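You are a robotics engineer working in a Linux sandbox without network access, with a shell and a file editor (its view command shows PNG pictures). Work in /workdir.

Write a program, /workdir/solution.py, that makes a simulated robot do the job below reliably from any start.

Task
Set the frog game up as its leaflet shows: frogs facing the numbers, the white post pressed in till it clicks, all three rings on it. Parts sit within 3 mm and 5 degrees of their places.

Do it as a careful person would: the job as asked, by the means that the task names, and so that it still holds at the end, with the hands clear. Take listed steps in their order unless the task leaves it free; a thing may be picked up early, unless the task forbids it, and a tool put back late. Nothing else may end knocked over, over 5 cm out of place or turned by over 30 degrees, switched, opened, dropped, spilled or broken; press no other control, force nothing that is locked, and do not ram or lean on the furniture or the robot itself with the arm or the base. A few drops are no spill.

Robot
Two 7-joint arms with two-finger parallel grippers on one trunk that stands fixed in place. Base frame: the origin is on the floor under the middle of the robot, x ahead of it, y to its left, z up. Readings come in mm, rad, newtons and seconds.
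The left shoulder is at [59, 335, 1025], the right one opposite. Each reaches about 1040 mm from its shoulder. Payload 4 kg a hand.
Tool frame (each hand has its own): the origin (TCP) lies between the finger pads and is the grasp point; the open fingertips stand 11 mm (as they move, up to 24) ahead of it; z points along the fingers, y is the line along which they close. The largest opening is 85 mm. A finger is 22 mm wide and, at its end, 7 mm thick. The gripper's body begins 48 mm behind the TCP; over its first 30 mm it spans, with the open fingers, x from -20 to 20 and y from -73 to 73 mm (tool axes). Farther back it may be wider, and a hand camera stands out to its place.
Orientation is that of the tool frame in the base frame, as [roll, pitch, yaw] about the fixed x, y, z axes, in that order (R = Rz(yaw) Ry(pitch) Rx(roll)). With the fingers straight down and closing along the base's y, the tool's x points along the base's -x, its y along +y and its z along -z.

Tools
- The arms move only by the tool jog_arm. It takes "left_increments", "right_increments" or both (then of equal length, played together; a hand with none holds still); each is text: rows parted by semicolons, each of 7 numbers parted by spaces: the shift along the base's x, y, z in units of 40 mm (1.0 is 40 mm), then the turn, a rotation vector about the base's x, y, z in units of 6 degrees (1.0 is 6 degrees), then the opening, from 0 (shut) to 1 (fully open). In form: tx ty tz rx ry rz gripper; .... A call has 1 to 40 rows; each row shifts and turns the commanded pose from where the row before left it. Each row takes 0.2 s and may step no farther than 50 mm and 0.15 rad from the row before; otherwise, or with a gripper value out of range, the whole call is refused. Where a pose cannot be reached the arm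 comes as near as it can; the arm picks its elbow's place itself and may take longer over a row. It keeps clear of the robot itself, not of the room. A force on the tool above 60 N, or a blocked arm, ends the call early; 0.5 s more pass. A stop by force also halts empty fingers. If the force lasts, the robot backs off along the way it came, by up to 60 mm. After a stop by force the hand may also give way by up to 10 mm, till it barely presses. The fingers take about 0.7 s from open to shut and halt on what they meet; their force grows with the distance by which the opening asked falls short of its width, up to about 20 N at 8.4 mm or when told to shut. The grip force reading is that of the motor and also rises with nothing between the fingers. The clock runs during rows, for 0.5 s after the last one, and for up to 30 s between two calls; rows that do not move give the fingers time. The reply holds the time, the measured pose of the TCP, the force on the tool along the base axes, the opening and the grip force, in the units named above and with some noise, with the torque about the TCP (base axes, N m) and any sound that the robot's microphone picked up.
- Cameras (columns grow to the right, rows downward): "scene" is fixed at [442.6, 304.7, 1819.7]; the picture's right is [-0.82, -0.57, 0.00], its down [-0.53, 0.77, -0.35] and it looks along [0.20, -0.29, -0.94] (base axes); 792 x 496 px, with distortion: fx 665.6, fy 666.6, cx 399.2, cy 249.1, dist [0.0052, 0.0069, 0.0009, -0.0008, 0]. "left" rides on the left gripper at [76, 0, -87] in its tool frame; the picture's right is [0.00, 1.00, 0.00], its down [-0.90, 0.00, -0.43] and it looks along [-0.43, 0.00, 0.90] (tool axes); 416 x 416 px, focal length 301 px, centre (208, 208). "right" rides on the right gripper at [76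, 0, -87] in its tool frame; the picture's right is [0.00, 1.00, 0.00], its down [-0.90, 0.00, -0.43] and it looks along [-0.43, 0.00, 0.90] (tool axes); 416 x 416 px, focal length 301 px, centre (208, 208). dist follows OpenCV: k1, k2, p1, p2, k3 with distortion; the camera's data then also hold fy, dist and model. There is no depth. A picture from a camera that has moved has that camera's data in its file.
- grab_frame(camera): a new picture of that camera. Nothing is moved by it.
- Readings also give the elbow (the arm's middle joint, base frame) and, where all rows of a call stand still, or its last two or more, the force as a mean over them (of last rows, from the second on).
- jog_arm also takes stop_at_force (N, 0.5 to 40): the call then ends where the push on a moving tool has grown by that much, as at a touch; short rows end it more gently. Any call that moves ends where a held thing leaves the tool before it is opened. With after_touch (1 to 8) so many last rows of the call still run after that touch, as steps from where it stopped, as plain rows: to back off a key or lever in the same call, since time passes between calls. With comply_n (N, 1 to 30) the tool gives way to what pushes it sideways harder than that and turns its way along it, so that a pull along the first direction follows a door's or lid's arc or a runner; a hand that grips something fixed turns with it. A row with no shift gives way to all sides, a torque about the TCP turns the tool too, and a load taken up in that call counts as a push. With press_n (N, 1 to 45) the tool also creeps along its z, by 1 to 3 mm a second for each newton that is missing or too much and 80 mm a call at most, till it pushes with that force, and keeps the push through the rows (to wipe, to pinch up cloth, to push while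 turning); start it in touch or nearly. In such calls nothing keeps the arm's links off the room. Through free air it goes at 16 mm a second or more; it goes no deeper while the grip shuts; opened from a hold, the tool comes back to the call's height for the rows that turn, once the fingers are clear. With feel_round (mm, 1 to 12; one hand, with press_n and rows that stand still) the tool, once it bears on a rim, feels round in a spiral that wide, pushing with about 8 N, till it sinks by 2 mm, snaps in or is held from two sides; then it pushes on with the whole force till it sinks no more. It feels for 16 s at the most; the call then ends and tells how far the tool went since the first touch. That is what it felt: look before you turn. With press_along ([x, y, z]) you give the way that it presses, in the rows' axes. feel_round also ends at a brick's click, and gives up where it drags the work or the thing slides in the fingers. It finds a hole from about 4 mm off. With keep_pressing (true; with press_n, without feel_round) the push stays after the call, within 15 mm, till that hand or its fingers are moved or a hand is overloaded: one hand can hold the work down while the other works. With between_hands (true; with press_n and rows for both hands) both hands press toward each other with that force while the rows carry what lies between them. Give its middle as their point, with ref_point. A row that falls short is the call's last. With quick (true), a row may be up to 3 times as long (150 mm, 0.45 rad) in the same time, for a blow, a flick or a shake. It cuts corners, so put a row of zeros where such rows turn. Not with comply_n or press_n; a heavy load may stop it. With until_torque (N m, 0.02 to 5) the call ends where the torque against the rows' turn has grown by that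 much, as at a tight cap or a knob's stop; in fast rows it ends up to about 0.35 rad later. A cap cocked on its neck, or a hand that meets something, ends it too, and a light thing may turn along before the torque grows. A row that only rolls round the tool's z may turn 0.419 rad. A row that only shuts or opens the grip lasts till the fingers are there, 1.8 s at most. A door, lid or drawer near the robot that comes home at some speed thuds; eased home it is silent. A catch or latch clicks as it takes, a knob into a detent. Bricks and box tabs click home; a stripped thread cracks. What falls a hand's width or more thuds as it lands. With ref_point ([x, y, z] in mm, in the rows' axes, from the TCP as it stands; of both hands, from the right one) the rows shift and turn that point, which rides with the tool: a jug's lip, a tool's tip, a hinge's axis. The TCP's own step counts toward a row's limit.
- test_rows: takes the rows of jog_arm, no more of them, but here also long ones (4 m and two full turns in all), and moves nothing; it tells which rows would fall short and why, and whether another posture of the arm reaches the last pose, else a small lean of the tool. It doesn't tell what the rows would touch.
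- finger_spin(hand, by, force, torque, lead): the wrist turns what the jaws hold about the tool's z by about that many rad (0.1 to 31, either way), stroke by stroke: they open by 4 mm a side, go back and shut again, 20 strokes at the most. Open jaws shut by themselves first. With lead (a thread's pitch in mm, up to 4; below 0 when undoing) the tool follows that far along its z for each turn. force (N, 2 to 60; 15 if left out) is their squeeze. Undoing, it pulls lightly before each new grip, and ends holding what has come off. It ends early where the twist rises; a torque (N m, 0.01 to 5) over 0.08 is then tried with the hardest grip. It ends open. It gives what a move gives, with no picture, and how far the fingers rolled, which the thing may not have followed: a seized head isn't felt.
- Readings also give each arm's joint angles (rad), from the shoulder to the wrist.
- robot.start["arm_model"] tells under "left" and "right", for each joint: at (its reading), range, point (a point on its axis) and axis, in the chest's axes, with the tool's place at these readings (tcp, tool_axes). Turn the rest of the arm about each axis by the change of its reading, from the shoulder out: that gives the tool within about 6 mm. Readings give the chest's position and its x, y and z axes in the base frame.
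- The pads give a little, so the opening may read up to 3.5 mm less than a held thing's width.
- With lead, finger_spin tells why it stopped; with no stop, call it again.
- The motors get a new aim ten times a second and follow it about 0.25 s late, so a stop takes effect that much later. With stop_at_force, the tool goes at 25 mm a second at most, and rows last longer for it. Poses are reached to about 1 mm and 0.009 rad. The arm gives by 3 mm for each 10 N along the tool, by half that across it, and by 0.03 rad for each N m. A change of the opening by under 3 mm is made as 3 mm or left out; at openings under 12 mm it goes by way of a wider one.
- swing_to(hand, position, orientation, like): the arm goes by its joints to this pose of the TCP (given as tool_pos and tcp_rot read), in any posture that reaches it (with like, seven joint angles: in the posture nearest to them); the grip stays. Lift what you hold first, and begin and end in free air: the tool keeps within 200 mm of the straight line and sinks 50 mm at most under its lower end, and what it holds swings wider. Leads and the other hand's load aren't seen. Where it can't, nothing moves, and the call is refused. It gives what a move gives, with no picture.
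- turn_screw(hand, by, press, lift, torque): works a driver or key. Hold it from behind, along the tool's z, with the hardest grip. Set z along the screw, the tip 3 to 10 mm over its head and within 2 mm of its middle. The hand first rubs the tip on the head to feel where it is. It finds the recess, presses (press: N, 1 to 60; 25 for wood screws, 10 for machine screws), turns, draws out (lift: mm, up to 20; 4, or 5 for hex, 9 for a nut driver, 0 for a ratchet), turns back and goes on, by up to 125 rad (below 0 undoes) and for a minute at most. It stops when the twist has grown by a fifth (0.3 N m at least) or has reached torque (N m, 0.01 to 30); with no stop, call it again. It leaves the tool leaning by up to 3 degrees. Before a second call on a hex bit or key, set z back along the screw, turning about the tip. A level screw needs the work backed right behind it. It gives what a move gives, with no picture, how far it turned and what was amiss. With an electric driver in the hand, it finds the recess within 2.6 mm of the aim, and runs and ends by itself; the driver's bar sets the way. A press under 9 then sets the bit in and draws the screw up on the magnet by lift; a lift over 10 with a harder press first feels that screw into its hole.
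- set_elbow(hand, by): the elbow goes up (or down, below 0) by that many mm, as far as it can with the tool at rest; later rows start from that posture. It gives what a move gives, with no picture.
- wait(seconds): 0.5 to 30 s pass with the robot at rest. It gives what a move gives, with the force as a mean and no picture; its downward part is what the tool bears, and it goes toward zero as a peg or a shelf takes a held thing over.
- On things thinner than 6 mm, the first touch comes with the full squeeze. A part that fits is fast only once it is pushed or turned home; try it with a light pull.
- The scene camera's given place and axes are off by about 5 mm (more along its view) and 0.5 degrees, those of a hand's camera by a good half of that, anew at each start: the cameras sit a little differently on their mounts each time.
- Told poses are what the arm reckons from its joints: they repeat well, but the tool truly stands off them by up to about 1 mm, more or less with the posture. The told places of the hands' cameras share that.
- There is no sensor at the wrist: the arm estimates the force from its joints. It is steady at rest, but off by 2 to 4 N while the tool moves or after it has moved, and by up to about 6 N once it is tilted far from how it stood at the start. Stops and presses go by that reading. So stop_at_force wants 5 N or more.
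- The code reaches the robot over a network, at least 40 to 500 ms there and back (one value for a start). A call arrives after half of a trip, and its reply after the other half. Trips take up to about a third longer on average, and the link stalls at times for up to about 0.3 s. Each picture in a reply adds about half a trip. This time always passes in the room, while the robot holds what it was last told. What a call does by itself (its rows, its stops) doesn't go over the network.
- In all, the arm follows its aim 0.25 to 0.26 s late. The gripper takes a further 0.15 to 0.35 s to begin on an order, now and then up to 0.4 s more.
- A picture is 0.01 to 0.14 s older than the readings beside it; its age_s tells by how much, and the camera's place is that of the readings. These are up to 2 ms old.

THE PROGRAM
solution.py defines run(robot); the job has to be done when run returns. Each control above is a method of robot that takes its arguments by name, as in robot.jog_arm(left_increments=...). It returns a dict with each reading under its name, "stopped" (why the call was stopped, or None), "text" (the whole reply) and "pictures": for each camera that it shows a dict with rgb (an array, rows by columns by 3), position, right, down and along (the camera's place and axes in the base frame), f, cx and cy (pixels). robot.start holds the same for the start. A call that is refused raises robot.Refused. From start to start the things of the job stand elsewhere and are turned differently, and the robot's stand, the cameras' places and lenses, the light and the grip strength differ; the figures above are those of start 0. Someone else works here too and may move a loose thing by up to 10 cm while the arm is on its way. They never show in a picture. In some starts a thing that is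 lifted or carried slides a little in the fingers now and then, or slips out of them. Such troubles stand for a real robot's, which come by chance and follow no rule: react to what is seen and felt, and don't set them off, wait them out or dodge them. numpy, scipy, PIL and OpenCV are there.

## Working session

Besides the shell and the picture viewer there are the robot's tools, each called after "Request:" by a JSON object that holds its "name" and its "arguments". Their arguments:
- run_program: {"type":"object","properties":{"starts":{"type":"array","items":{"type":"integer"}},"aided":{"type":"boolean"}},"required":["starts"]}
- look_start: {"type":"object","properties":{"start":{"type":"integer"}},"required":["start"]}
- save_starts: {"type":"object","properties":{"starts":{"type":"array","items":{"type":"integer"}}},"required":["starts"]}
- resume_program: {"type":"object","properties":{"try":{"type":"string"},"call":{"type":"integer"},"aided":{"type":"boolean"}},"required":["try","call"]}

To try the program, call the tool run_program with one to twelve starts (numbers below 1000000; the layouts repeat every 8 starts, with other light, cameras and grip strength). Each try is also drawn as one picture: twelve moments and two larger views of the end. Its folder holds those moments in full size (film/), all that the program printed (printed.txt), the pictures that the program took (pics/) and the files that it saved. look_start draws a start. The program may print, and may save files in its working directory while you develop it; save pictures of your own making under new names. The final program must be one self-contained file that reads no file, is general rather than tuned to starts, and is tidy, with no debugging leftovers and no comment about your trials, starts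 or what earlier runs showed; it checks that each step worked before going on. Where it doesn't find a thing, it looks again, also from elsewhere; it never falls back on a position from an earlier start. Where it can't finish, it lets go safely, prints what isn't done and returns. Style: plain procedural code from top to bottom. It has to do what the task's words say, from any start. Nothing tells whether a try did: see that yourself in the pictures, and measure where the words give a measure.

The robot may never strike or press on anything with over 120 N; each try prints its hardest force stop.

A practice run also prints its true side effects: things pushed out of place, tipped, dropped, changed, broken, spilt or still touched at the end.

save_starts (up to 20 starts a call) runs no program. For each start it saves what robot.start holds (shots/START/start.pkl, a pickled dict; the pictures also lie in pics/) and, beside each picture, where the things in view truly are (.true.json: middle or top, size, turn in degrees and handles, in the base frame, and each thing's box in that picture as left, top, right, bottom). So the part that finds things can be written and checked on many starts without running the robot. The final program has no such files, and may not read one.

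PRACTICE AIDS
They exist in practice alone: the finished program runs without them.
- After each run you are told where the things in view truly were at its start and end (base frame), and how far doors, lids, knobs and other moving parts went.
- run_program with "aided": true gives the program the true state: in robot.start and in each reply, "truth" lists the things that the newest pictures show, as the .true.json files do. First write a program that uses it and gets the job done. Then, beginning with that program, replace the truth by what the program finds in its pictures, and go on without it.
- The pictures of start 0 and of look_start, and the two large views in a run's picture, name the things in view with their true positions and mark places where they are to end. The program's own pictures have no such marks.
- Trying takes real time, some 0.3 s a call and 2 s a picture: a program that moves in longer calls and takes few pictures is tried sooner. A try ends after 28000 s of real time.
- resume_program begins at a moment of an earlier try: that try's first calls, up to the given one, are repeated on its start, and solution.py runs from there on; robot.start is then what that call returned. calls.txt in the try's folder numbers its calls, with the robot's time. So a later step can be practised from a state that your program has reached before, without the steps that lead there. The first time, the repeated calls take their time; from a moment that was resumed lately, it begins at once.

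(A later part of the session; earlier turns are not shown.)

```bash
cd /workdir && cat src/30_arms.py src/40_vision.py
```

```text
# ---------------------------------------------------------------- the arms and their room

SIDE = {"left": 1, "right": -1}
OTHER = {"left": "right", "right": "left"}
UPPER_ARM, FOREARM, WRIST_TO_TCP = 421, 314, 309.5
FULL_REACH = 728
WIDE_OPEN = 85
EASY_POSTURE = [-0.18, 0.21, 0, 1.8, 0, 0.79, 0.16]
FINGERS_DOWN = np.diag([-1.0, 1, -1, 1])
LENS = frame((76, 0, -87), pitch=-25.5) @ frame(yaw=90)
FAR_LIMIT = 878  # the work area ends here; the leaflets stand beyond it
MAP_CORNER, MAP_SIZE = np.array([300, -700]), np.array([700, 1400])


def tool_pose(job, hand):
    roll, pitch, yaw = np.degrees(job["now"][f"{hand}_tcp_rot"])
    return frame(job["now"][f"{hand}_tool_pos"], yaw, pitch, roll)


def finger_reach(opening):
    """How far the fingertips stand ahead of the TCP."""
    return np.sqrt(57.5 ** 2 - (opening / 2 - 5.7) ** 2) - 33


@lru_cache(None)
def hand_solids(opening):
    """The fingers, then the gripper's body, its cameras and the wrist, in the tool's frame."""
    tip, pad = finger_reach(opening), opening / 2
    solids = []
    for side in (1, -1):
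        link = [(pad + 7, tip - 8), (pad + 13, tip - 8), (pad + 31, tip - 51), (pad + 7, tip - 45)]
        solids += [block((-11, 11), (side * pad, side * (pad + 7.5)), (tip - 37.5, tip)),
                   plate(np.array(link) * (side, 1), (-11, 11))]
    for side in (1, -1):
        knuckle = [(pad + 1, tip - 40), (pad + 31, tip - 51), (73, -70), (60, -95), (8, -80)]
        solids.append(plate(np.array(knuckle) * (side, 1), (-20, 20)))
    return solids + [
        block((-20, 20), (-38, 38), (-80, -48)), turned([(39, -63), (39, -145)], circle(12)),
        block((68, 96), (-14, 14), (-112, -84)), block((-58, -35), (-14, 14), (-118, -85)),
        block((0, 83), (-48, 48), (-166, -142)), turned([(47, -142), (47, -355)], circle(12))]


@lru_cache(None)
def hand_skin(opening):
    solids = hand_solids(opening)
    return np.vstack([skin(solids[:4], 2.5), skin(solids[4:], 9)])


@lru_cache(None)
def part_skin(kind):
    return skin(KINDS[kind]["solids"], 5)


def posture(job, hand, poses):
    """Estimates the arm for tool poses: reach, bend and roll of the wrist, elbow, wrist."""
    shoulder = job["shoulder"][hand]
    across, along = poses[..., :3, 1], poses[..., :3, 2]
    wrist = poses[..., :3, 3] - WRIST_TO_TCP * along
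    reach = norm(wrist - shoulder, axis=-1)
    span = np.clip(reach, 150, UPPER_ARM + FOREARM - 1)[..., None]
    ahead = unit(wrist - shoulder)
    outward = np.array([0, 0.08 * SIDE[hand], 1])
    outward = unit(outward - ahead * dot(ahead, outward)[..., None])
    foot = (UPPER_ARM ** 2 - FOREARM ** 2 + span ** 2) / (2 * span)
    elbow = shoulder + ahead * foot + outward * np.sqrt(np.maximum(UPPER_ARM ** 2 - foot ** 2, 0))
    forearm, hinge = unit(wrist - elbow), np.cross(ahead, outward)
    hinge = hinge - (dot(hinge, along) / (1 + dot(forearm, along)))[..., None] * (forearm + along)
    roll = np.degrees(np.arctan2(dot(np.cross(hinge, across), along), dot(hinge, across)))
    return reach, angle_between(forearm, along), SIDE[hand] * roll, elbow, wrist


def strain(job, hand, poses):
    """How awkward tool poses are for an arm; infinite where it can't take them."""
    reach, bend, roll, elbow, wrist = posture(job, hand, poses)
    level = unit((wrist - elbow) * (1, 1, 0))
    dip = np.degrees(np.arctan2(dot(poses[..., :3, 2], level), -poses[..., 2, 2]))
    dip = angle_between(wrist - elbow, -UP) - dip
    cost = (3 * ramp(reach, 680, FULL_REACH) ** 2 + 4 * ramp(reach, 460, 350)
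            + 2 * ramp(dip, 30, -30) + ramp(bend, 95, 112) + 2 * (roll / 140) ** 4)
    return np.where((reach < FULL_REACH) & (reach > 350) & (bend < 112) & (abs(roll) < 145),
                    cost, np.inf)


def arm_gap(job, hand, pose):
    """The gap between this arm at a tool pose and the other arm as it stands."""
    centres, radii = [], []
    for arm, tool in ((hand, pose), (OTHER[hand], tool_pose(job, OTHER[hand]))):
        _, _, _, elbow, wrist = posture(job, arm, tool)
        balls = [(0, 0, 0), (0, 0, -70), (15, 0, -150), (0, 0, -230), (82, 0, -98)]
        centres.append(np.vstack([apply(tool, balls), np.linspace(wrist, elbow, 5)]))
        half = max(job["opening"][arm], job["now"][f"{arm}_gripper_width"]) / 2
        radii.append(np.array([half + 20, 75, 80, 55, 25, 60, 60, 60, 65, 70]))
    return (norm(centres[0][:, None] - centres[1], axis=-1) - radii[0][:, None] - radii[1]).min()


def relief(job, solids):
    """The heights of the table and the solids on it, one cell a mm."""
    heights = np.full(MAP_SIZE, job["table"], np.float32)
    for corners, planes in solids:
        low = np.clip(np.floor(corners.min(0)[:2] - MAP_CORNER), 0, MAP_SIZE).astype(int)
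        high = np.clip(np.ceil(corners.max(0)[:2] - MAP_CORNER) + 1, 0, MAP_SIZE).astype(int)
        cells = np.dstack(np.mgrid[low[0]:high[0], low[1]:high[1]]) + MAP_CORNER
        rise = np.where(abs(planes[:, 2]) < 1e-4, 1e-4, planes[:, 2])
        levels = -(cells @ planes[:, :2].T + planes[:, 3]) / rise
        top, bottom = levels[..., rise > 0].min(-1), levels[..., rise < 0].max(-1)
        patch = heights[low[0]:high[0], low[1]:high[1]]
        np.maximum(patch, np.where(top >= bottom, top, 0), out=patch)
    return heights


def widened(heights, margin):
    return cv2.dilate(heights, cv2.getStructuringElement(cv2.MORPH_ELLIPSE, (2 * margin + 1,) * 2))


def headroom(heights, pose, points):
    """How far the points, carried by the pose, stay above the relief."""
    points = apply(pose, points)
    cells = np.clip(np.round(points[:, :2] - MAP_CORNER).astype(int), 0, MAP_SIZE - 1)
    return (points[:, 2] - heights[cells[:, 0], cells[:, 1]]).min()


def overhang(job, pose, points):
    """How far the points reach in among the leaflets; the game's own, on the left, leans back."""
    x, y, z = apply(pose, points).T
    return max((x - 0.5 * (z - job["table"]) * ramp(y, 10, 40)).max() - FAR_LIMIT, 0)


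def clear(job, heights, pose, points, gap):
    return headroom(heights, pose, points) > gap and overhang(job, pose, points) == 0


def held_names(job):
    return [name for name, _ in job["held"].values()]


def standing(job):
    return [name for name in job["poses"] if name not in held_names(job)]


def note(job, reply):
    job["now"] = reply
    job["clicked"] |= "post" in {*job["seated"], *held_names(job)} and "snap" in reply["text"]
    for hand, (name, in_hand) in job["held"].items():
        put_at(job, name, tool_pose(job, hand) @ in_hand)
        if reply[f"{hand}_gripper_width"] < facts(name)["width"] - 5:
            del job["held"][hand]
            forget(job, name)
            raise RuntimeError(f"the {name} slipped out of the fingers")
    return reply["stopped"]


def follow(job, hand, poses, **options):
    """Takes the tool through the poses, a row each. Returns why it stopped early, if it did."""
    poses = np.array([tool_pose(job, hand), *poses])
    turns = Rotation.from_matrix(poses[1:, :3, :3] @ poses[:-1, :3, :3].transpose(0, 2, 1))
    rows = np.c_[np.diff(poses[:, :3, 3], axis=0) / 40, turns.as_rotvec(degrees=True) / 6,
                 np.full(len(turns), job["opening"][hand] / WIDE_OPEN)]
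    for first in range(0, len(rows), 40):
        text = "; ".join(" ".join(f"{v:.5f}" for v in row) for row in rows[first:first + 40])
        stopped = note(job, job["robot"].jog_arm(**{f"{hand}_increments": text}, **options))
        if stopped:
            return stopped
    return None


def stay(job, hand, rows, **options):
    return follow(job, hand, [tool_pose(job, hand)] * rows, **options)


def set_opening(job, hand, opening):
    job["opening"][hand] = min(opening, WIDE_OPEN)
    stay(job, hand, 5)
    return job["now"][f"{hand}_gripper_width"]


def line(start, goal, step):
    change = difference(start, goal)
    count = int(max(norm(change[:3]) / step, norm(change[3:]) / min(step / 2, 5))) + 1
    return [nudged(start, change * (i + 1) / count) for i in range(count)]


def slide(job, hand, goal, step, **options):
    """Moves the tool straight to the goal."""
    return follow(job, hand, line(tool_pose(job, hand), goal, step) + [goal], **options)


def lean_and_spin(hand, pose, roll):
    """Splits a tool's orientation into a lean off the vertical and a spin that suits the roll."""
    lean = unit(np.cross(-UP, pose[:3, 2])) * angle_between(-UP, pose[:3, 2])
    upright = Rotation.from_rotvec(-lean, degrees=True).as_matrix() @ (pose @ FINGERS_DOWN)[:3, :3]
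    about = SIDE[hand] * (180 - roll)
    spin = np.degrees(np.arctan2(upright[1, 0], upright[0, 0]))
    return np.r_[lean[:2], about + (spin - about + 180) % 360 - 180]


def drawn_in(job, hand, pose, points):
    """The pose, moved level toward the robot as far as the reach and the far limit demand."""
    pose = shifted(pose, (-overhang(job, pose, points), 0, 0))
    arm = posture(job, hand, pose)[4] - job["shoulder"][hand]
    excess = norm(arm[:2]) - np.sqrt(max(FULL_REACH ** 2 - arm[2] ** 2, 0))
    return shifted(pose, -max(excess, 0) * unit(arm * (1, 1, 0)))


def route(job, hand, goal):
    """Poses that lead up, over whatever is in the way, and down to the goal."""
    start = tool_pose(job, hand)
    roll = np.degrees(job["now"][f"{hand}_joint angles"])[[4, 6]].sum()
    first = np.r_[start[:3, 3], lean_and_spin(hand, start, roll)]
    last = np.r_[goal[:3, 3], lean_and_spin(hand, goal, posture(job, hand, goal)[2])]
    count = 2 * int(max(norm((last - first)[:3]) / 24, norm((last - first)[3:]) / 5)) + 3
    across = np.array([nudged(frame(v[:3]), np.r_[0, 0, 0, v[3:5], 0]) @ frame(yaw=v[5])
                       for v in np.linspace(first, last, count)]) @ FINGERS_DOWN

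    points = hand_skin(int(job["now"][f"{hand}_gripper_width"]))
    name, in_hand = job["held"].get(hand, (None, None))
    if name:
        points = np.vstack([points, apply(in_hand, part_skin(kind_of(name)))])
    heights = widened(relief(job, solids_of(job, set(job["poses"]) - {name})), 11)
    for _ in range(3):
        lacking = np.array([18 - headroom(heights, pose, points) for pose in across])
        needed = maximum_filter1d(np.where(lacking > 0, across[:, 2, 3] + lacking, 0), 5)
        levels = np.maximum(across[:, 2, 3], needed)
        across[:, 2, 3] = np.minimum(np.maximum.accumulate(levels),
                                     np.maximum.accumulate(levels[::-1])[::-1])
        across = np.array([drawn_in(job, hand, pose, points) for pose in across])

    up = line(start, raised(start, across[0, 2, 3] - start[2, 3]), 12)
    down = line(goal, raised(goal, across[-1, 2, 3] - goal[2, 3]), 12)[::-1]
    path = [start]
    for pose in [*up, *across[::2], down[0], *down]:
        path += line(path[-1], drawn_in(job, hand, pose, points), 35)
    return path[1:] + [goal, goal]


def travel(job, hand, goal):
    """Takes a hand through free air to the goal, with the other arm out of its way."""
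    for attempt in range(3):
        if attempt == 2 or (hand not in job["held"] and (attempt or wound_up(job, hand))):
            withdraw(job, hand)
        path = route(job, hand, goal)
        if OTHER[hand] not in job["held"] and min(arm_gap(job, hand, pose) for pose in path) < 60:
            withdraw(job, OTHER[hand])
        stopped = follow(job, hand, path)
        if close(tool_pose(job, hand), goal, 3, 1.5):
            return
        if stopped:
            break
    raise RuntimeError(f"the {hand} hand did not get through ({stopped})")


def wound_up(job, hand):
    _, _, swivel, _, twist, _, _ = np.degrees(job["now"][f"{hand}_joint angles"])
    return abs(swivel) > 55 or abs(twist) > 80


def withdraw(job, hand):
    """Takes a hand back to its own side, and its arm to an easy posture."""
    goal = frame((520, 400 * SIDE[hand], job["table"] + 270), 180, 20) @ FINGERS_DOWN
    if not close(tool_pose(job, hand), goal, 20, 10):
        follow(job, hand, route(job, hand, goal))
    unease = abs(np.subtract(job["now"][f"{hand}_joint angles"], EASY_POSTURE)).max()
    if unease > 0.6 and (hand not in job["held"] or wound_up(job, hand)):
        try:
            note(job, job["robot"].swing_to(
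                hand=hand, position=goal[:3, 3].tolist(), like=EASY_POSTURE,
                orientation=Rotation.from_matrix(goal[:3, :3]).as_euler("xyz").tolist()))
        except job["robot"].Refused:
            note(job, job["robot"].set_elbow(hand=hand, by=150))


# ---------------------------------------------------------------- seeing

WOOD = np.array([190, 148, 106])
LENS_LEEWAY = (3, 3, 3, 0.3, 0.3, 0.3)
VIEW_LEEWAY = (0.4, 0.4, 0.4, 0.06, 0.06, 0.06)
ON_TABLE = (4, 4, 0.3, 0.05, 0.05, 4)
ASKEW = (3, 3, 3, 3, 3, 3)


def take_view(job, hand):
    picture = job["robot"].grab_frame(camera=hand)["pictures"][hand]
    rgb, focus = picture["rgb"].astype(np.float32), picture["f"]
    centre = np.array([picture["cx"], picture["cy"]]) - 0.5
    if "dist" in picture:
        optics = np.array([[focus, 0, centre[0]], [0, picture["fy"], centre[1]], [0, 0, 1]])
        ideal = np.array([[focus, 0, centre[0]], [0, focus, centre[1]], [0, 0, 1]])
        rgb = cv2.undistort(rgb, optics, np.array(picture["dist"]), None, ideal)
    if hand not in job["gains"]:
        job["gains"][hand] = wood_gains(rgb)
    rgb = rgb * job["gains"][hand]
    told = frame(picture["position"])
    axes = np.c_[picture["right"], picture["down"], picture["along"]]
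    told[:3, :3] = Rotation.from_matrix(axes).as_matrix()
    hands = []
    for arm in SIDE:
        solids = hand_solids(int(job["now"][f"{arm}_gripper_width"]))
        hands += placed(tool_pose(job, arm), solids[:6] if arm == hand else solids)
    return dict(hand=hand, told=told, camera=told @ job["lenses"][hand], focus=focus,
                centre=centre, hands=hands, rgb=cv2.GaussianBlur(rgb, (0, 0), 0.6),
                light=cv2.GaussianBlur((rgb / 255) ** 2.2, (0, 0), 0.6))


def wood_gains(rgb):
    """Channel gains that give the table top its standard colour."""
    pixels = rgb.reshape(-1, 3) + 1
    green, blue = pixels[:, 1] / pixels[:, 0], pixels[:, 2] / pixels[:, 0]
    wooden = (abs(green - 0.78) < 0.15) & (abs(blue - 0.56) < 0.22) & (pixels[:, 0] > 60)
    return (WOOD / np.median(pixels[wooden], axis=0)).astype(np.float32)


def likeness(rgb, colour):
    """How much of the colour there is in each pixel, from 0 to 1."""
    red, green, blue = np.moveaxis(rgb + 6, -1, 0)
    if colour == "green":
        return ramp(green / red, 1.0, 1.25) * ramp(green / blue, 1.0, 1.1) * ramp(green, 35, 55)
    if colour == "red":
        return ramp((red - green - 1.5 * np.maximum(green - blue, 0)) / (red + 30), 0.1, 0.22)
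    if colour == "blue":
        return ramp((blue - red) / (blue + 30), 0.04, 0.18) * ramp(blue / green, 1.0, 1.15)
    if colour == "white":
        return ramp(blue / red, 0.72, 0.88) * ramp(green / red, 1.2, 1.08) * ramp(green, 70, 110)
    if colour == "brass":
        deep = ramp(blue / np.maximum(red, green), 0.42, 0.3) * ramp(green / red, 0.52, 0.62)
        gleaming = ramp(green - blue - 1.2 * abs(red - green), 16, 32)
        return np.maximum(deep, gleaming) * ramp(green / red, 1.6, 1.3)
    return np.max([likeness(rgb, one) for one in colour.split(" or ")], axis=0)


def colour_map(view, colour):
    if colour not in view:
        view[colour] = likeness(view["rgb"], colour).astype(np.float32)
    return view[colour]


def edge_map(view, blur):
    """For each pixel, the cosine and sine of twice an edge's direction, fading where it is weak."""
    if ("edges", blur) not in view:
        down, right = np.gradient(np.log(view["rgb"] + 30), axis=(0, 1))
        sums = np.dstack([dot(right, right), dot(down, down), dot(right, down)])
        xx, yy, xy = cv2.split(cv2.GaussianBlur(sums.astype(np.float32), (0, 0), blur))
        view["edges", blur] = np.dstack([xx - yy, 2 * xy]) / (xx + yy + 0.004 / blur)[..., None]
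    return view["edges", blur]


def edge_strength(view, blur, pixels, normals):
    """Near 1 where the picture has an edge across the normal."""
    doubled = np.stack([normals[..., 0] ** 2 - normals[..., 1] ** 2, 2 * normals.prod(-1)], -1)
    return dot(sample(edge_map(view, blur), pixels), doubled)


def sample(image, pixels):
    pixels = pixels.astype(np.float32)
    return cv2.remap(image, pixels[..., 0], pixels[..., 1], cv2.INTER_LINEAR,
                     borderMode=cv2.BORDER_REPLICATE)


def project(view, points):
    local = (points - view["camera"][:3, 3]) @ view["camera"][:3, :3]
    return local[..., :2] / np.maximum(local[..., 2:], 5) * view["focus"] + view["centre"]


def unproject(view, pixels, height):
    """Where the rays through the pixels meet a level plane."""
    rays = np.c_[(pixels - view["centre"]) / view["focus"], np.ones(len(pixels))]
    rays, eye = rays @ view["camera"][:3, :3].T, view["camera"][:3, 3]
    return eye + rays * ((height - eye[2]) / rays[:, 2:])


def in_picture(view, pixels, border):
    return np.all((pixels > border) & (pixels < np.array(view["rgb"].shape[1::-1]) - border), -1)


def hidden(eye, points, solids, margin=1.5):
    """Which points lie in or behind the solids, as seen from the eye."""
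    covered = np.zeros(len(points), bool)
    for _, planes in solids:
        rate = (points - eye) @ planes[:, :3].T + 1e-9
        when = (margin - planes[:, :3] @ eye - planes[:, 3]) / rate
        covered |= (np.where(rate < 0, when, 0).max(1, initial=0)
                    < np.where(rate > 0, when, 1).min(1, initial=1))
    return covered


def size_of(name):
    """The middle of a thing in its own frame, and its radius about that."""
    corners = np.vstack([corners for corners, _ in facts(name)["solids"]])
    middle = (corners.min(0) + corners.max(0)) / 2
    return middle, norm(corners - middle, axis=1).max()


def blockers(job, view, name, pose):
    """The solids that may hide a thing near the pose in this view."""
    solids = view["hands"] + solids_of(job, [other for other in job["poses"] if other != name])
    if name == "box":
        return solids + placed(pose, facts(name)["solids"][1:])
    middle, radius = size_of(name)
    eye = view["camera"][:3, 3]
    sight = apply(pose, middle) - eye
    near = []
    for corners, planes in solids:
        centre = corners.mean(0)
        nearest = eye + sight * np.clip((centre - eye) @ sight / (sight @ sight), 0, 1)
        if norm(centre - nearest) < radius + 25 + norm(corners - centre, axis=1).max():
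            near.append((corners, planes))
    return near


def silhouette(view, solids):
    """Points along the outline of the solids taken together, and the picture's outward normals."""
    cover = np.zeros(2 * np.array(view["rgb"].shape[:2]), np.uint8)
    points, normals = [], []
    for corners, _ in solids:
        flat = project(view, corners)
        tails = cv2.convexHull(flat.astype(np.float32), returnPoints=False).ravel()
        heads = np.roll(tails, -1)
        cv2.fillConvexPoly(cover, np.round(flat[tails] * 32).astype(np.int32), 1, shift=4)
        edges = flat[heads] - flat[tails]
        lengths = norm(edges, axis=1) + 1e-9
        ends = np.cumsum(lengths)
        marks = np.arange(1, ends[-1], 2)
        edge = np.searchsorted(ends, marks)
        share = ((ends[edge] - marks) / lengths[edge])[:, None]
        points.append(corners[tails[edge]] * share + corners[heads[edge]] * (1 - share))
        normals.append(unit(edges[edge, ::-1] * (1, -1)))
    points, normals = np.vstack(points), np.vstack(normals)
    outer = np.ones(len(points), bool)
    for distance in (1, 2.5):
        cells = np.round(2 * (project(view, points) + distance * normals)).astype(int)
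        cells = np.clip(cells, 0, np.array(cover.shape[::-1]) - 1)
        outer &= cover[cells[:, 1], cells[:, 0]] == 0
    return points[outer], normals[outer]


def creases(view, corners, planes):
    """Points along the edges between two faces that are both in sight, and their normals."""
    facing = planes[unit(view["camera"][:3, 3] - corners.mean(0)) @ planes[:, :3].T > 0.08]
    touching = (abs(facing[:, :3] @ corners.T + facing[:, 3:]) < 0.05).astype(int)
    points, normals = [np.zeros((0, 3))], [np.zeros((0, 2))]
    for pair in np.argwhere(np.triu(touching.T @ touching, 1) > 1):
        edge = np.diff(project(view, corners[pair]), axis=0)[0]
        points.append(np.linspace(*corners[pair], int(norm(edge) / 2) + 2)[1:-1])
        normals.append(np.tile(unit(edge[::-1] * (1, -1)), (len(points[-1]), 1)))
    return np.vstack(points), np.vstack(normals)


def outline(view, name, pose, in_front):
    """The visible edges of a thing at a pose: points, their pixels and outward normals."""
    if name == "box":
        points = apply(pose, RIMS[0])
        along = np.cross(UP, RIMS[1]) @ pose[:3, :3].T
        normals = unit((project(view, points + 0.2 * along) - project(view, points))[:, ::-1] * (-1, 1))
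    else:
        solids = placed(pose, facts(name)["solids"])
        points, normals = silhouette(view, solids)
        if "board" in name:
            points, normals = map(np.vstack, zip((points, normals), creases(view, *solids[0])))
    pixels = project(view, points)
    seen = in_picture(view, pixels, 5) & ~hidden(view["camera"][:3, 3], points, in_front)
    return points[seen], pixels[seen], normals[seen]


def find_edges(view, name, pixels, normals, reach):
    """How far along its normal the picture's edge lies from each pixel, and if one is there."""
    steps = np.arange(-reach - 3, reach + 3.01, 0.25)
    spots = pixels[:, None] + steps[:, None] * normals[:, None]
    rgb, light = sample(view["rgb"], spots), sample(view["light"], spots)
    colour = sample(colour_map(view, facts(name)["colour"]), spots)
    offsets = steps[12:-12]
    slope = norm(rgb[:, 10:-14] - rgb[:, 14:-10], axis=-1)
    if name == "box":
        gate = colour[:, 6:-18] * np.maximum(rgb[:, 6:-18, 1] > rgb[:, 18:-6, 1], 1 - colour[:, 18:-6])
    else:
        gate = 0.3 + colour[:, 4:-20] * (1 - colour[:, 22:-2])
    gate *= edge_strength(view, 1, spots[:, 12:-12], normals[:, None]) > 0.3
    peak = (slope >= np.roll(slope, 1, 1)) & (slope >= np.roll(slope, -1, 1))
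    peak[:, [0, -1]] = False
    merit = np.sqrt(slope) * gate * peak * np.exp(-(offsets / reach) ** 2)

    # Blur mixes light, not pixel values, so the edge's middle is sought in linear light.
    around = np.clip(merit.argmax(1)[:, None] + np.arange(-6, 7), 0, len(offsets) - 1)
    weight = np.take_along_axis(norm(light[:, 10:-14] - light[:, 14:-10], axis=-1), around, 1)
    weight = np.maximum(weight - 0.6 * weight.max(1, keepdims=True), 0) + 1e-12
    return dot(offsets[around], weight) / weight.sum(1), merit.max(1) > 0.8


def pull(points, gradients):
    """How residuals change with a shift and a turn of the frame that the points are given in."""
    return np.c_[gradients, np.radians(np.cross(points, gradients))]


def pivot_of(job, name):
    """The frame in which a thing is free to move: the tool that holds it, or else a level one."""
    for hand, (held, _) in job["held"].items():
        if held == name:
            return tool_pose(job, hand)
    return frame(job["poses"][name][:3, 3])


def fit(job, views, leeway, reaches=(6, 4, 3, 2, 2)):
    """Adjusts poses till the outlines lie on the pictures' edges.

    `leeway` names the things (or hands, for their lenses) that may move and tells by about how
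    much. Each camera may stand a little off too, but not the one that rides with a held part.
    """
    keys = list(leeway) + list(range(len(views)))
    slack = [np.multiply(VIEW_LEEWAY, 0.01 if view["hand"] in job["held"] else 1) for view in views]
    firmness = 1 / np.concatenate(list(leeway.values()) + slack) ** 2
    names = [key for key in leeway if key not in SIDE]
    pivots = {name: pivot_of(job, name) for name in names}
    firsts = {name: inv(pivots[name]) @ job["poses"][name] for name in names}
    lenses = dict(job["lenses"])
    in_front = {(i, name): blockers(job, view, name, job["poses"][name])
                for i, view in enumerate(views) for name in names}
    change = np.zeros((len(keys), 6))
    for reach in reaches:
        rows, misses, weights = [np.zeros((0, change.size))], [[]], [[]]
        for (index, name), solids in in_front.items():
            view = views[index]
            points, pixels, normals = outline(view, name, job["poses"][name], solids)
            if len(points) < 5:
                continue
            offsets, found = find_edges(view, name, pixels, normals, reach)
            local = apply(inv(view["camera"]), points)
            gradient = np.c_[normals, -dot(normals, local[:, :2]) / local[:, 2]]
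            gradient *= view["focus"] / local[:, 2:]
            turn = view["camera"][:3, :3].T @ pivots[name][:3, :3]
            row = np.zeros((len(points), len(keys), 6))
            row[:, keys.index(name)] = pull(apply(inv(pivots[name]), points), gradient @ turn)
            for key in {index, view["hand"]} & set(keys):
                row[:, keys.index(key)] = -pull(local, gradient)
            rows.append(row[found].reshape(-1, change.size))
            misses.append(offsets[found])
            weights.append(np.full(found.sum(), 4.0 if name == "box" else 1.0))
        rows, misses, weights = np.vstack(rows), np.concatenate(misses), np.concatenate(weights)
        step = np.zeros(change.size)
        for width in (1, 0.5, 0.25, 0.25):
            trusted = rows.T * (weights / (1 + ((misses - rows @ step) / (width * reach)) ** 2))
            step = np.linalg.solve(trusted @ rows + np.diag(firmness),
                                   trusted @ misses - firmness * change.ravel())
        change += step.reshape(-1, 6)
        for key, own in zip(keys, change):
            if key in names:
                put_at(job, key, nudged(pivots[key], own) @ firsts[key])
            elif key in SIDE:
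                job["lenses"][key] = nudged(lenses[key], own)
            else:
                view = views[key]
                view["camera"] = nudged(view["told"] @ job["lenses"][view["hand"]], own)


def agreement(view, name, pose, in_front, shifts, step):
    """For each shift of a pose, the sum over its outline of how well edges and colour fit."""
    points, _, normals = outline(view, name, pose, in_front)
    if len(points) < 5:
        return np.zeros(len(shifts)), 0
    few = slice(None, None, len(points) // 80 + 1)
    spots, normals = project(view, points[few] + shifts[:, None]), normals[few]
    distance = norm(points.mean(0) - view["camera"][:3, 3])
    blur = int(np.clip(round(0.5 * step * view["focus"] / distance), 1, 3))
    colour, across = colour_map(view, facts(name)["colour"]), normals * (blur + 1)
    contrast = sample(colour, spots - across) - sample(colour, spots + across)
    fits = 0.7 * edge_strength(view, blur, spots, normals) + 0.3 * contrast
    return fits.mean(1) * len(points), len(points)


def scan(job, views, name, around, span, step, turns, plane=None):
    """The best pose on a grid about a pose, and its score from 0 to 1.

    The grid and the turns lie in the x-y plane of the frame `plane`, or else are level.
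    """
    plane = frame(around[:3, 3]) if plane is None else plane
    offsets = np.arange(-round(span / step), round(span / step) + 1) * step
    shifts = np.array(list(product(offsets, offsets, [0]))) @ plane[:3, :3].T
    in_front = [blockers(job, view, name, around) for view in views]
    best = (-1, around)
    for turn in turns:
        pose = plane @ frame(yaw=turn) @ inv(plane) @ around
        sums, counts = zip(*(agreement(view, name, pose, solids, shifts, step)
                             for view, solids in zip(views, in_front)))
        scores = sum(sums) / max(sum(counts), 30)
        if scores.max() > best[0]:
            best = (scores.max(), shifted(pose, shifts[scores.argmax()]))
    return best


def score(job, views, name):
    return scan(job, views, name, job["poses"][name], 0, 1, [0])[0]


def share_seen(job, view, name, pose):
    """How much of a thing at a pose the view shows, from 0 to 1."""
    points = apply(pose, part_skin(kind_of(name)))
    points = points[points[:, 2] >= np.median(points[:, 2]) - 1]
    points = points[::len(points) // 60 + 1]
    covered = hidden(view["camera"][:3, 3], points, blockers(job, view, name, pose), 0)
    return np.mean(in_picture(view, project(view, points), 5) & ~covered)


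def showing(job, views, name, pose):
    """The views that show a good share of a thing at a pose, the best first."""
    shares = [share_seen(job, view, name, pose) for view in views]
    return [views[i] for i in np.argsort(shares, kind="stable")[::-1] if shares[i] > 0.35]


def search(job, views, name, around):
    """Seeks a thing near a pose, turned any way. Returns its score and pose."""
    views = showing(job, views, name, around)[:4]
    if not views:
        return 0, around
    radius, twins = size_of(name)[1], facts(name)["twins"]
    step = np.clip(radius / 12, 2, 4)
    turn = np.degrees(2 * step / radius)
    sectors = np.array_split(np.arange(0, 360 / len(twins), turn), max(4 // len(twins), 1))
    finds = []
    for turns in sectors:
        rough = scan(job, views[:2], name, around, min(8 + radius / 2, 50), step, turns)[1]
        fine = np.arange(-2, 3) * turn / 3 if twins != ALL_ROUND else [0]
        finds.append(scan(job, views, name, rough, 1.5 * step, step / 2, fine))
    return max(finds, key=lambda find: find[0])
```

```bash
cd /workdir && cat src/50_find.py src/60_plan.py
```

```text
# ---------------------------------------------------------------- finding things

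WORK_AREA = ((470, -560), (FAR_LIMIT - 8, 490))
GOOD_SCORE = 0.42
SWEEPS = [(0, 25), (45, 40), (-30, 12)]


def bearing(azimuth, tilt):
    """The direction that leans by the tilt off the vertical, toward the azimuth."""
    return frame(yaw=azimuth, pitch=tilt)[:3, 2]


def heading(pose):
    return np.degrees(np.arctan2(pose[1, 0], pose[0, 0]))


def upright(job, name, pose):
    """The pose, set level on what lies under it: the table, the box or the holder."""
    ground = job["table"]
    for under in {"box", "holder"} & set(job["poses"]) - {name}:
        corners = facts(under)["solids"][0][0]
        if np.all(abs(apply(inv(job["poses"][under]), pose[:3, 3])[:2]) < corners.max(0)[:2]):
            ground += np.ptp(corners[:, 2]) - (facts(name).get("sunk", 0) if under == "holder" else 0)
    return frame((*pose[:2, 3], ground + facts(name)["rest"]), heading(pose))


@lru_cache(None)
def stances(distance):
    """Tool poses from which the camera has the origin a little above its picture's middle."""
    angles = product(range(0, 360, 15), range(5, 80, 10), range(0, 360, 20))
    return np.array([frame(yaw=azimuth, pitch=tilt) @ frame((0, 0, distance), spin, roll=172)
                     for azimuth, tilt, spin in angles]) @ inv(LENS)


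def viewpoint(job, hand, points, toward, distance, seen_through=()):
    """A free pose from which the camera sees the points from about the given direction."""
    middle = points.mean(0)
    poses = shifted(np.vstack([stances(distance), stances(distance + 80)]), middle)
    eyes = (poses @ LENS)[:, :3, 3]
    costs = 2 * strain(job, hand, poses) + (angle_between(eyes - middle, toward) / 15) ** 2
    costs += (norm(eyes - middle, axis=1) - distance) / 15
    costs += angle_between(poses[:, :3, 0], tool_pose(job, hand)[:3, 0]) / 90
    heights = widened(relief(job, solids_of(job, job["poses"])), 10)
    in_front = solids_of(job, [name for name in job["poses"] if name not in seen_through])
    busy = OTHER[hand] in job["held"]
    if busy:
        width = int(job["now"][f"{OTHER[hand]}_gripper_width"])
        in_front += placed(tool_pose(job, OTHER[hand]), hand_solids(width))
    best = (np.inf, None)
    for i in np.argsort(costs):
        if costs[i] >= best[0]:
            break
        if clear(job, heights, poses[i], hand_skin(WIDE_OPEN), 15) and (
                not busy or arm_gap(job, hand, poses[i]) > 40):
            cost = costs[i] + 10 * hidden(eyes[i], points, in_front, 0).mean()
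            best = min(best, (cost, i))
    if best[1] is None:
        raise RuntimeError(f"the {hand} hand has no place to look from")
    return poses[best[1]]


def look(job, hand, points, toward, distance, seen_through=()):
    job["opening"][hand] = WIDE_OPEN
    travel(job, hand, viewpoint(job, hand, np.array(points), toward, distance, seen_through))
    return take_view(job, hand)


def sweep(job, azimuth, tilt):
    """Pictures of the whole work area."""
    return [look(job, hand, [(670, y * SIDE[hand], job["table"])],
                 bearing(180 - azimuth * SIDE[hand], tilt), 400)
            for hand, y in product(SIDE, (370, 220, 60)) if hand not in job["held"]]


def patches(job, view, kind):
    """Areas and poses for a kind of part at patches of its colour that nothing known explains."""
    mask = (colour_map(view, KINDS[kind]["colour"]) > 0.5).astype(np.uint8)
    for corners, _ in view["hands"] + solids_of(job, set(job["poses"]) - {"holder", "box"}):
        if apply(inv(view["camera"]), corners)[:, 2].min() > 5:
            hull = cv2.convexHull(np.round(project(view, corners)).astype(np.int32))
            cv2.polylines(cv2.fillConvexPoly(mask, hull, 0), [hull], True, 0, 5)
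    _, _, sizes, middles = cv2.connectedComponentsWithStats(cv2.morphologyEx(
        mask, cv2.MORPH_CLOSE, np.ones((5, 5))))
    middle, radius = size_of(kind)
    found = []
    for size, pixel in zip(sizes[1:], middles[1:]):
        for ground in job["table"] + np.array([BOX_HEIGHT, 0]):
            level = ground + KINDS[kind]["rest"]
            spot = unproject(view, pixel[None], level + max(middle[2], 0))[0]
            pose, scale = upright(job, kind, frame(spot)), norm(spot - view["camera"][:3, 3]) / view["focus"]
            if abs(pose[2, 3] - level) < BOX_HEIGHT / 2:
                if size[2:4].max() * scale > 0.7 * radius and size[4] * scale ** 2 > 60 and in_work_area(spot):
                    found.append((size[4] * scale ** 2, pose))
                break
    return found


def in_work_area(spot):
    return np.all((spot[:2] > WORK_AREA[0]) & (spot[:2] < WORK_AREA[1]))


def missing(job, kind):
    return [name for name in names_of(kind) if name not in job["poses"]]


def seeds(job, views, kind):
    """Poses from which to seek a kind of part, no two of them close together."""
    found = [patch for view in views for patch in patches(job, view, kind)]
    kept = []
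    if kind == "post" and "holder" in job["poses"]:
        kept.append(upright(job, kind, job["poses"]["holder"] @ frame(POST_IN_HOLDER)))
    for _, pose in sorted(found, key=lambda patch: -patch[0]):
        if not any(close(pose, old, 8 + size_of(kind)[1] / 3, 360) for old in kept):
            kept.append(pose)
    return kept


def seek(job, views, kinds):
    """Notes the missing things of these kinds that the views show, the clearest first."""
    while True:
        finds = [(*search(job, views, missing(job, kind)[0], seed), kind)
                 for kind in kinds if missing(job, kind) for seed in seeds(job, views, kind)]
        finds = [(value - 0.1 * sum(close(pose, old, 8, 360) for old in job["doubted"]), pose, kind)
                 for value, pose, kind in finds]
        count = len(job["poses"])
        for value, pose, kind in sorted(finds, key=lambda find: -find[0]):
            if (value > least_score(kind) and missing(job, kind) and vacant(job, kind, pose)
                    and (kind != "ring" or bore_score(showing(job, views, kind, pose), pose) > 0.45)):
                name = missing(job, kind)[0]
                put_at(job, name, pose)
                fit(job, showing(job, views, name, pose), {name: ON_TABLE})
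        if len(job["poses"]) == count:
            return


def least_score(name):
    return 0.25 if name == "post" else GOOD_SCORE


def bore_score(views, pose):
    """How clearly the views show the rim of a ring's hole, which tells it from other round things."""
    rim = [apply(pose, np.c_[radius * circle(24), np.full(24, 9)]) for radius in (7.5, 8)]
    strengths = []
    for view in views:
        inner, outer = project(view, rim[0]), project(view, rim[1])
        strengths.append(edge_strength(view, 1, inner[None], unit(outer - inner)).mean())
    return np.mean(strengths)


def vacant(job, kind, pose):
    """Whether a part could stand at the pose beside the known things."""
    heights = relief(job, solids_of(job, set(standing(job)) - {"holder"}))
    points = apply(pose, part_skin(kind))
    cells = np.clip(np.round(points[:, :2] - MAP_CORNER).astype(int), 0, MAP_SIZE - 1)
    return np.mean(heights[cells[:, 0], cells[:, 1]] > points[:, 2].min() + 1) < 0.25


def face_print(job, views):
    """Turns the red board's pose so that its -x side is the one that bears the yellow print."""
    votes = 0
    for view, side in product(views, (1, -1)):
        pose = job["poses"]["red board"]
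        points = apply(pose, list(product([-4 * side], range(-60, 61, 10), range(45, 90, 10))))
        eye, pixels = view["camera"][:3, 3], project(view, points)
        seen = in_picture(view, pixels, 5) & ~hidden(eye, points, blockers(job, view, "red board", pose))
        if seen.any() and angle_between(eye - points.mean(0), -side * pose[:3, 0]) < 75:
            votes += side * np.sum(sample(colour_map(view, "brass"), pixels[None, seen]) - 0.15)
    if votes < 0:
        put_at(job, "red board", job["poses"]["red board"] @ frame(yaw=180))


def find_all(job, views):
    """Seeks all that is missing, the big and plain things first."""
    seek(job, views, ["box"])
    if missing(job, "box"):
        return
    if missing(job, "red board"):
        seek(job, views, ["red board"])
        if not missing(job, "red board"):
            face_print(job, views)
    if "holder" not in job["poses"] and not missing(job, "red board"):
        job["poses"]["holder"] = job["poses"]["red board"] @ frame((-52, 0, 0))
        put_at(job, "red board", upright(job, "red board", job["poses"]["red board"]))
        fit(job, views, {"red board": ON_TABLE})
        job["poses"]["holder"] = job["poses"]["red board"] @ frame((-52, 0, -5))
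    for kinds in (["blue board"], ["post"], ["big frog", "small frog", "bridge", "spinner", "ring"]):
        seek(job, views, kinds)


def calibrate(job, views):
    """Measures the table's height and how the cameras sit on the hands, from views of the box."""
    middle = [apply(job["poses"]["box"], (-10, 0, 0))]
    for hand, (azimuth, tilt, distance) in product(SIDE, [(0, 45, 280), (80, 45, 260), (0, 5, 230)]):
        views.append(look(job, hand, middle, bearing(180 - azimuth * SIDE[hand], tilt), distance))
    leeway = dict(box=(5, 5, 10, 0.02, 0.02, 3), left=LENS_LEEWAY, right=LENS_LEEWAY)
    fit(job, views, leeway, (10, 8, 6, 4, 3, 2, 2))
    job["table"] = job["poses"]["box"][2, 3] - BOX_HEIGHT
    for name in set(job["poses"]) - {"box"}:
        forget(job, name)


def still_there(job, views, name):
    """Measures a standing thing anew. Tells whether the views show it at about its known place."""
    value, pose = scan(job, views, name, job["poses"][name], 6, 1, (-4, -2, 0, 2, 4))
    if value < least_score(name) - 0.07:
        return False
    put_at(job, name, pose)
    fit(job, views, {name: ON_TABLE}, (4, 3, 2, 2))
    return True


def check_seat(job, views, name):
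    """Strikes a part from the seated ones if the views show it beside its seat, or not at all."""
    seat = job["poses"]["box"] @ job["seated"][name]
    in_seat = max(scan(job, views, name, raised(seat, height), 1.5, 0.75, [0])[0] for height in (-1, 0, 1))
    _, pose = max((scan(job, views, name, raised(seat, height), 9, 1.5, (-6, 0, 6))
                   for height in (0, 5, 10)), key=lambda find: find[0])
    put_at(job, name, pose)
    fit(job, views, {name: ASKEW})
    value = score(job, views, name)
    if max(value, in_seat) < 0.6 * least_score(name):
        forget(job, name)
    elif value > in_seat + 0.1 and not close(seat, job["poses"][name], 3.5, 360):
        del job["seated"][name]
    else:
        put_at(job, name, seat)


def review(job, views):
    """Measures the known things anew, and forgets those that are gone from their places."""
    for name in sorted(set(standing(job)) - {"holder"}, key=lambda name: name != "box"):
        seen = name in job["poses"] and showing(job, views, name, job["poses"][name])
        if seen and name not in job["seated"] and not still_there(job, seen, name):
            forget(job, name)
        elif seen and name in job["seated"] and not covered(job, name):
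            check_seat(job, seen, name)


def covered(job, name):
    """Whether a ring lies on top of a seated part."""
    return any(close(raised(job["seated"][name], 9), seat, 1, 360) for seat in job["seated"].values())


def survey(job):
    """Looks the table over, and again from elsewhere while something is missing."""
    for hand in job["held"]:
        withdraw(job, hand)
    for azimuth, tilt in SWEEPS:
        views = sweep(job, azimuth, tilt)
        review(job, views)
        find_all(job, views)
        if not job["calibrated"] and not missing(job, "box"):
            calibrate(job, views)
            find_all(job, views)
            job["calibrated"] = True
        if not any(missing(job, kind) for kind, _ in STEPS):
            return
    if missing(job, "box"):
        raise RuntimeError("the box is not to be seen")


# ---------------------------------------------------------------- planning

REGRIP_COST = 4


@lru_cache(None)
def grips_for(kind):
    """Tool poses in the part's frame at which the shut fingers hold it, and their costs."""
    part = KINDS[kind]
    grips, costs = [], []
    for side, lean, (spot, room) in product(part["sides"], range(-20, 66, 5), part["holds"]):
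        sine, cosine = abs(np.sin(np.radians(lean))), np.cos(np.radians(lean))
        inside_edge = min(11, 0.45 * (room - 1.5) / (sine + 1e-6))
        inside_tip = min(14, (room - 1.5 - inside_edge * sine) / cosine)
        offset = (np.sign(lean) * (11 - inside_edge), 0, inside_tip - finger_reach(part["width"]))
        grips.append(frame(spot, side, lean) @ FINGERS_DOWN @ frame(offset))
        costs.append(((lean - 25) / 25) ** 2 + (spot[0] / 15) ** 2 + (spot[1] / 40) ** 2
                     + 3 * ("frog" in kind and side == 0))
    return np.array(grips), np.array(costs)


def grip_options(job, name, start, goal):
    """Hand, grip, end pose of the part and cost of all ways that are in reach, cheapest first."""
    grips, costs = grips_for(kind_of(name))
    picks = start @ grips
    options = []
    for hand in SIDE:
        taking = costs + strain(job, hand, raised(picks, 20))
        taking += ramp(-SIDE[hand] * picks[:, 1, 3], 0, 200)
        for twin in facts(name)["twins"]:
            end = goal @ frame(yaw=twin)
            total = taking + strain(job, hand, raised(end @ grips, 25))
            total += angle_between(picks[:, :3, 0], (end @ grips)[:, :3, 0]) / 120
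            options += [(hand, grips[i], end, total[i]) for i in np.flatnonzero(total < np.inf)]
    return sorted(options, key=lambda option: option[3])


def least_cost(job, name, start, goal):
    """A quick estimate for choose_grip that leaves obstacles out."""
    options = grip_options(job, name, start, goal)
    return options[0][3] if options else np.inf


def choose_grip(job, name, start, goal):
    """The best way to bring a part from the start to the goal with the hand clear at both ends."""
    best = dict(cost=np.inf)
    options = grip_options(job, name, start, goal)
    if not options:
        return best
    width, solids = int(facts(name)["width"]), facts(name)["solids"]
    around = relief(job, solids_of(job, set(standing(job)) - {name}))
    tight = widened(np.maximum(around, relief(job, placed(start, solids) + placed(goal, solids))), 2)
    roomy = widened(around, 7)
    for hand, grip, end, cost in options:
        if cost >= best["cost"]:
            break
        pick, put = start @ grip, end @ grip
        play = next((p for p in (16, 11, 7) if clear(job, tight, pick, hand_skin(width + p), 0.5)), 0)
        if not play or not clear(job, tight, put, hand_skin(width + 7), 0.5):
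            continue
        cost += (16 - play) / 5
        for pose in (pick, put):
            cost += 1.5 * ramp(headroom(roomy, pose, hand_skin(width + 7)), 0, -8)
        if cost < best["cost"]:
            best = dict(name=name, hand=hand, grip=grip, end=end, opening=width + play, cost=cost)
    return best


def true_cost(job, name, start, goal):
    return choose_grip(job, name, start, goal)["cost"]


def loose(job, kind):
    return [name for name in names_of(kind) if name in job["poses"] and name not in job["seated"]]


def effort(job, box, cost_of):
    """What the steps would cost with the box at this pose."""
    job = dict(job, poses=dict(job["poses"]), seated=dict(job["seated"]))
    total = 0
    for kind, seat in STEPS:
        put_at(job, "box", box)
        if kind in ("post", "ring") or not loose(job, kind):
            continue
        cost, name = min((cost_of(job, name, job["poses"][name], box @ seat), name)
                         for name in loose(job, kind))
        if cost > 2 + REGRIP_COST:
            cost = min(cost, cost_of(job, name, box @ seat, box @ seat) + 2 + REGRIP_COST)
        total += min(cost, 50)
        job["seated"][name] = seat
    return total


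def best_box_place(job):
    """Where to slide the box, not far from its place, so that the seats come in reach."""
    box = job["poses"]["box"]
    others = set(job["poses"]) - {"box"}
    heights = widened(relief(job, solids_of(job, others)), 12)
    rim = RIMS[0] * (1.0, 1.0, 0) + (0, 0, 3 - BOX_HEIGHT)
    places = [box]
    for back, aside, turn in product((0, 22, 33, 44), range(-30, 31, 15), range(-27, 28, 6)):
        place = shifted(box, (-back, aside, 0)) @ frame(yaw=turn)
        if np.hypot(back, aside) < 47 and all(
                clear(job, heights, pose, rim, 0) for pose in line(box, place, 12)[1:]):
            places.append(place)

    def total(place, cost_of):
        change = abs(difference(box, place))
        moving = change.any() * 1.5 + norm(change[:2]) / 60 + change[5] / 30
        return effort(job, place, cost_of) + moving

    places.sort(key=lambda place: total(place, least_cost))
    return min([box] + places[:10], key=lambda place: total(place, true_cost))


def free_places(job, name):
    """Poses on the table at which a part would have room around it."""
    heights = widened(relief(job, solids_of(job, set(job["poses"]) - {name})), 20)
    points, yaws = part_skin(kind_of(name)), range(0, 360 // len(facts(name)["twins"]), 30)
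    places = [frame((x, y, job["table"] + facts(name)["rest"]), yaw)
              for x, y, yaw in product(range(530, 800, 40), range(-360, 361, 45), yaws)]
    return [place for place in places if clear(job, heights, place, points, -1)
            and apply(place, points)[:, 0].min() > WORK_AREA[0][0] + 25]


def stopover(job, name, goal):
    """The cost and place of the best way to set a part down and take it anew for the goal."""
    start, places = job["poses"][name], free_places(job, name)

    def total(place, cost_of):
        return cost_of(job, name, start, place) + cost_of(job, name, place, goal)

    places.sort(key=lambda place: total(place, least_cost))
    return min(((total(place, true_cost), place) for place in places[:25]),
               key=lambda option: option[0], default=(np.inf, None))


def next_way(job, kind, seat):
    """How to take a part for a seat: straight there, or first to a place on the table."""
    names, goal = loose(job, kind), job["poses"]["box"] @ seat
    if not names:
        raise RuntimeError(f"no loose {kind} is to be seen")
    best = min((choose_grip(job, name, job["poses"][name], goal) for name in names),
               key=lambda way: way["cost"])
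    best["seats"] = True
    for name in names if best["cost"] > 3 + REGRIP_COST else []:
        cost, place = stopover(job, name, goal)
        if cost + REGRIP_COST < best["cost"]:
            best = choose_grip(job, name, job["poses"][name], place)
            best.update(cost=cost + REGRIP_COST, seats=False)
    if best["cost"] == np.inf:
        raise RuntimeError(f"no grip brings a {kind} to its seat")
    return best
```

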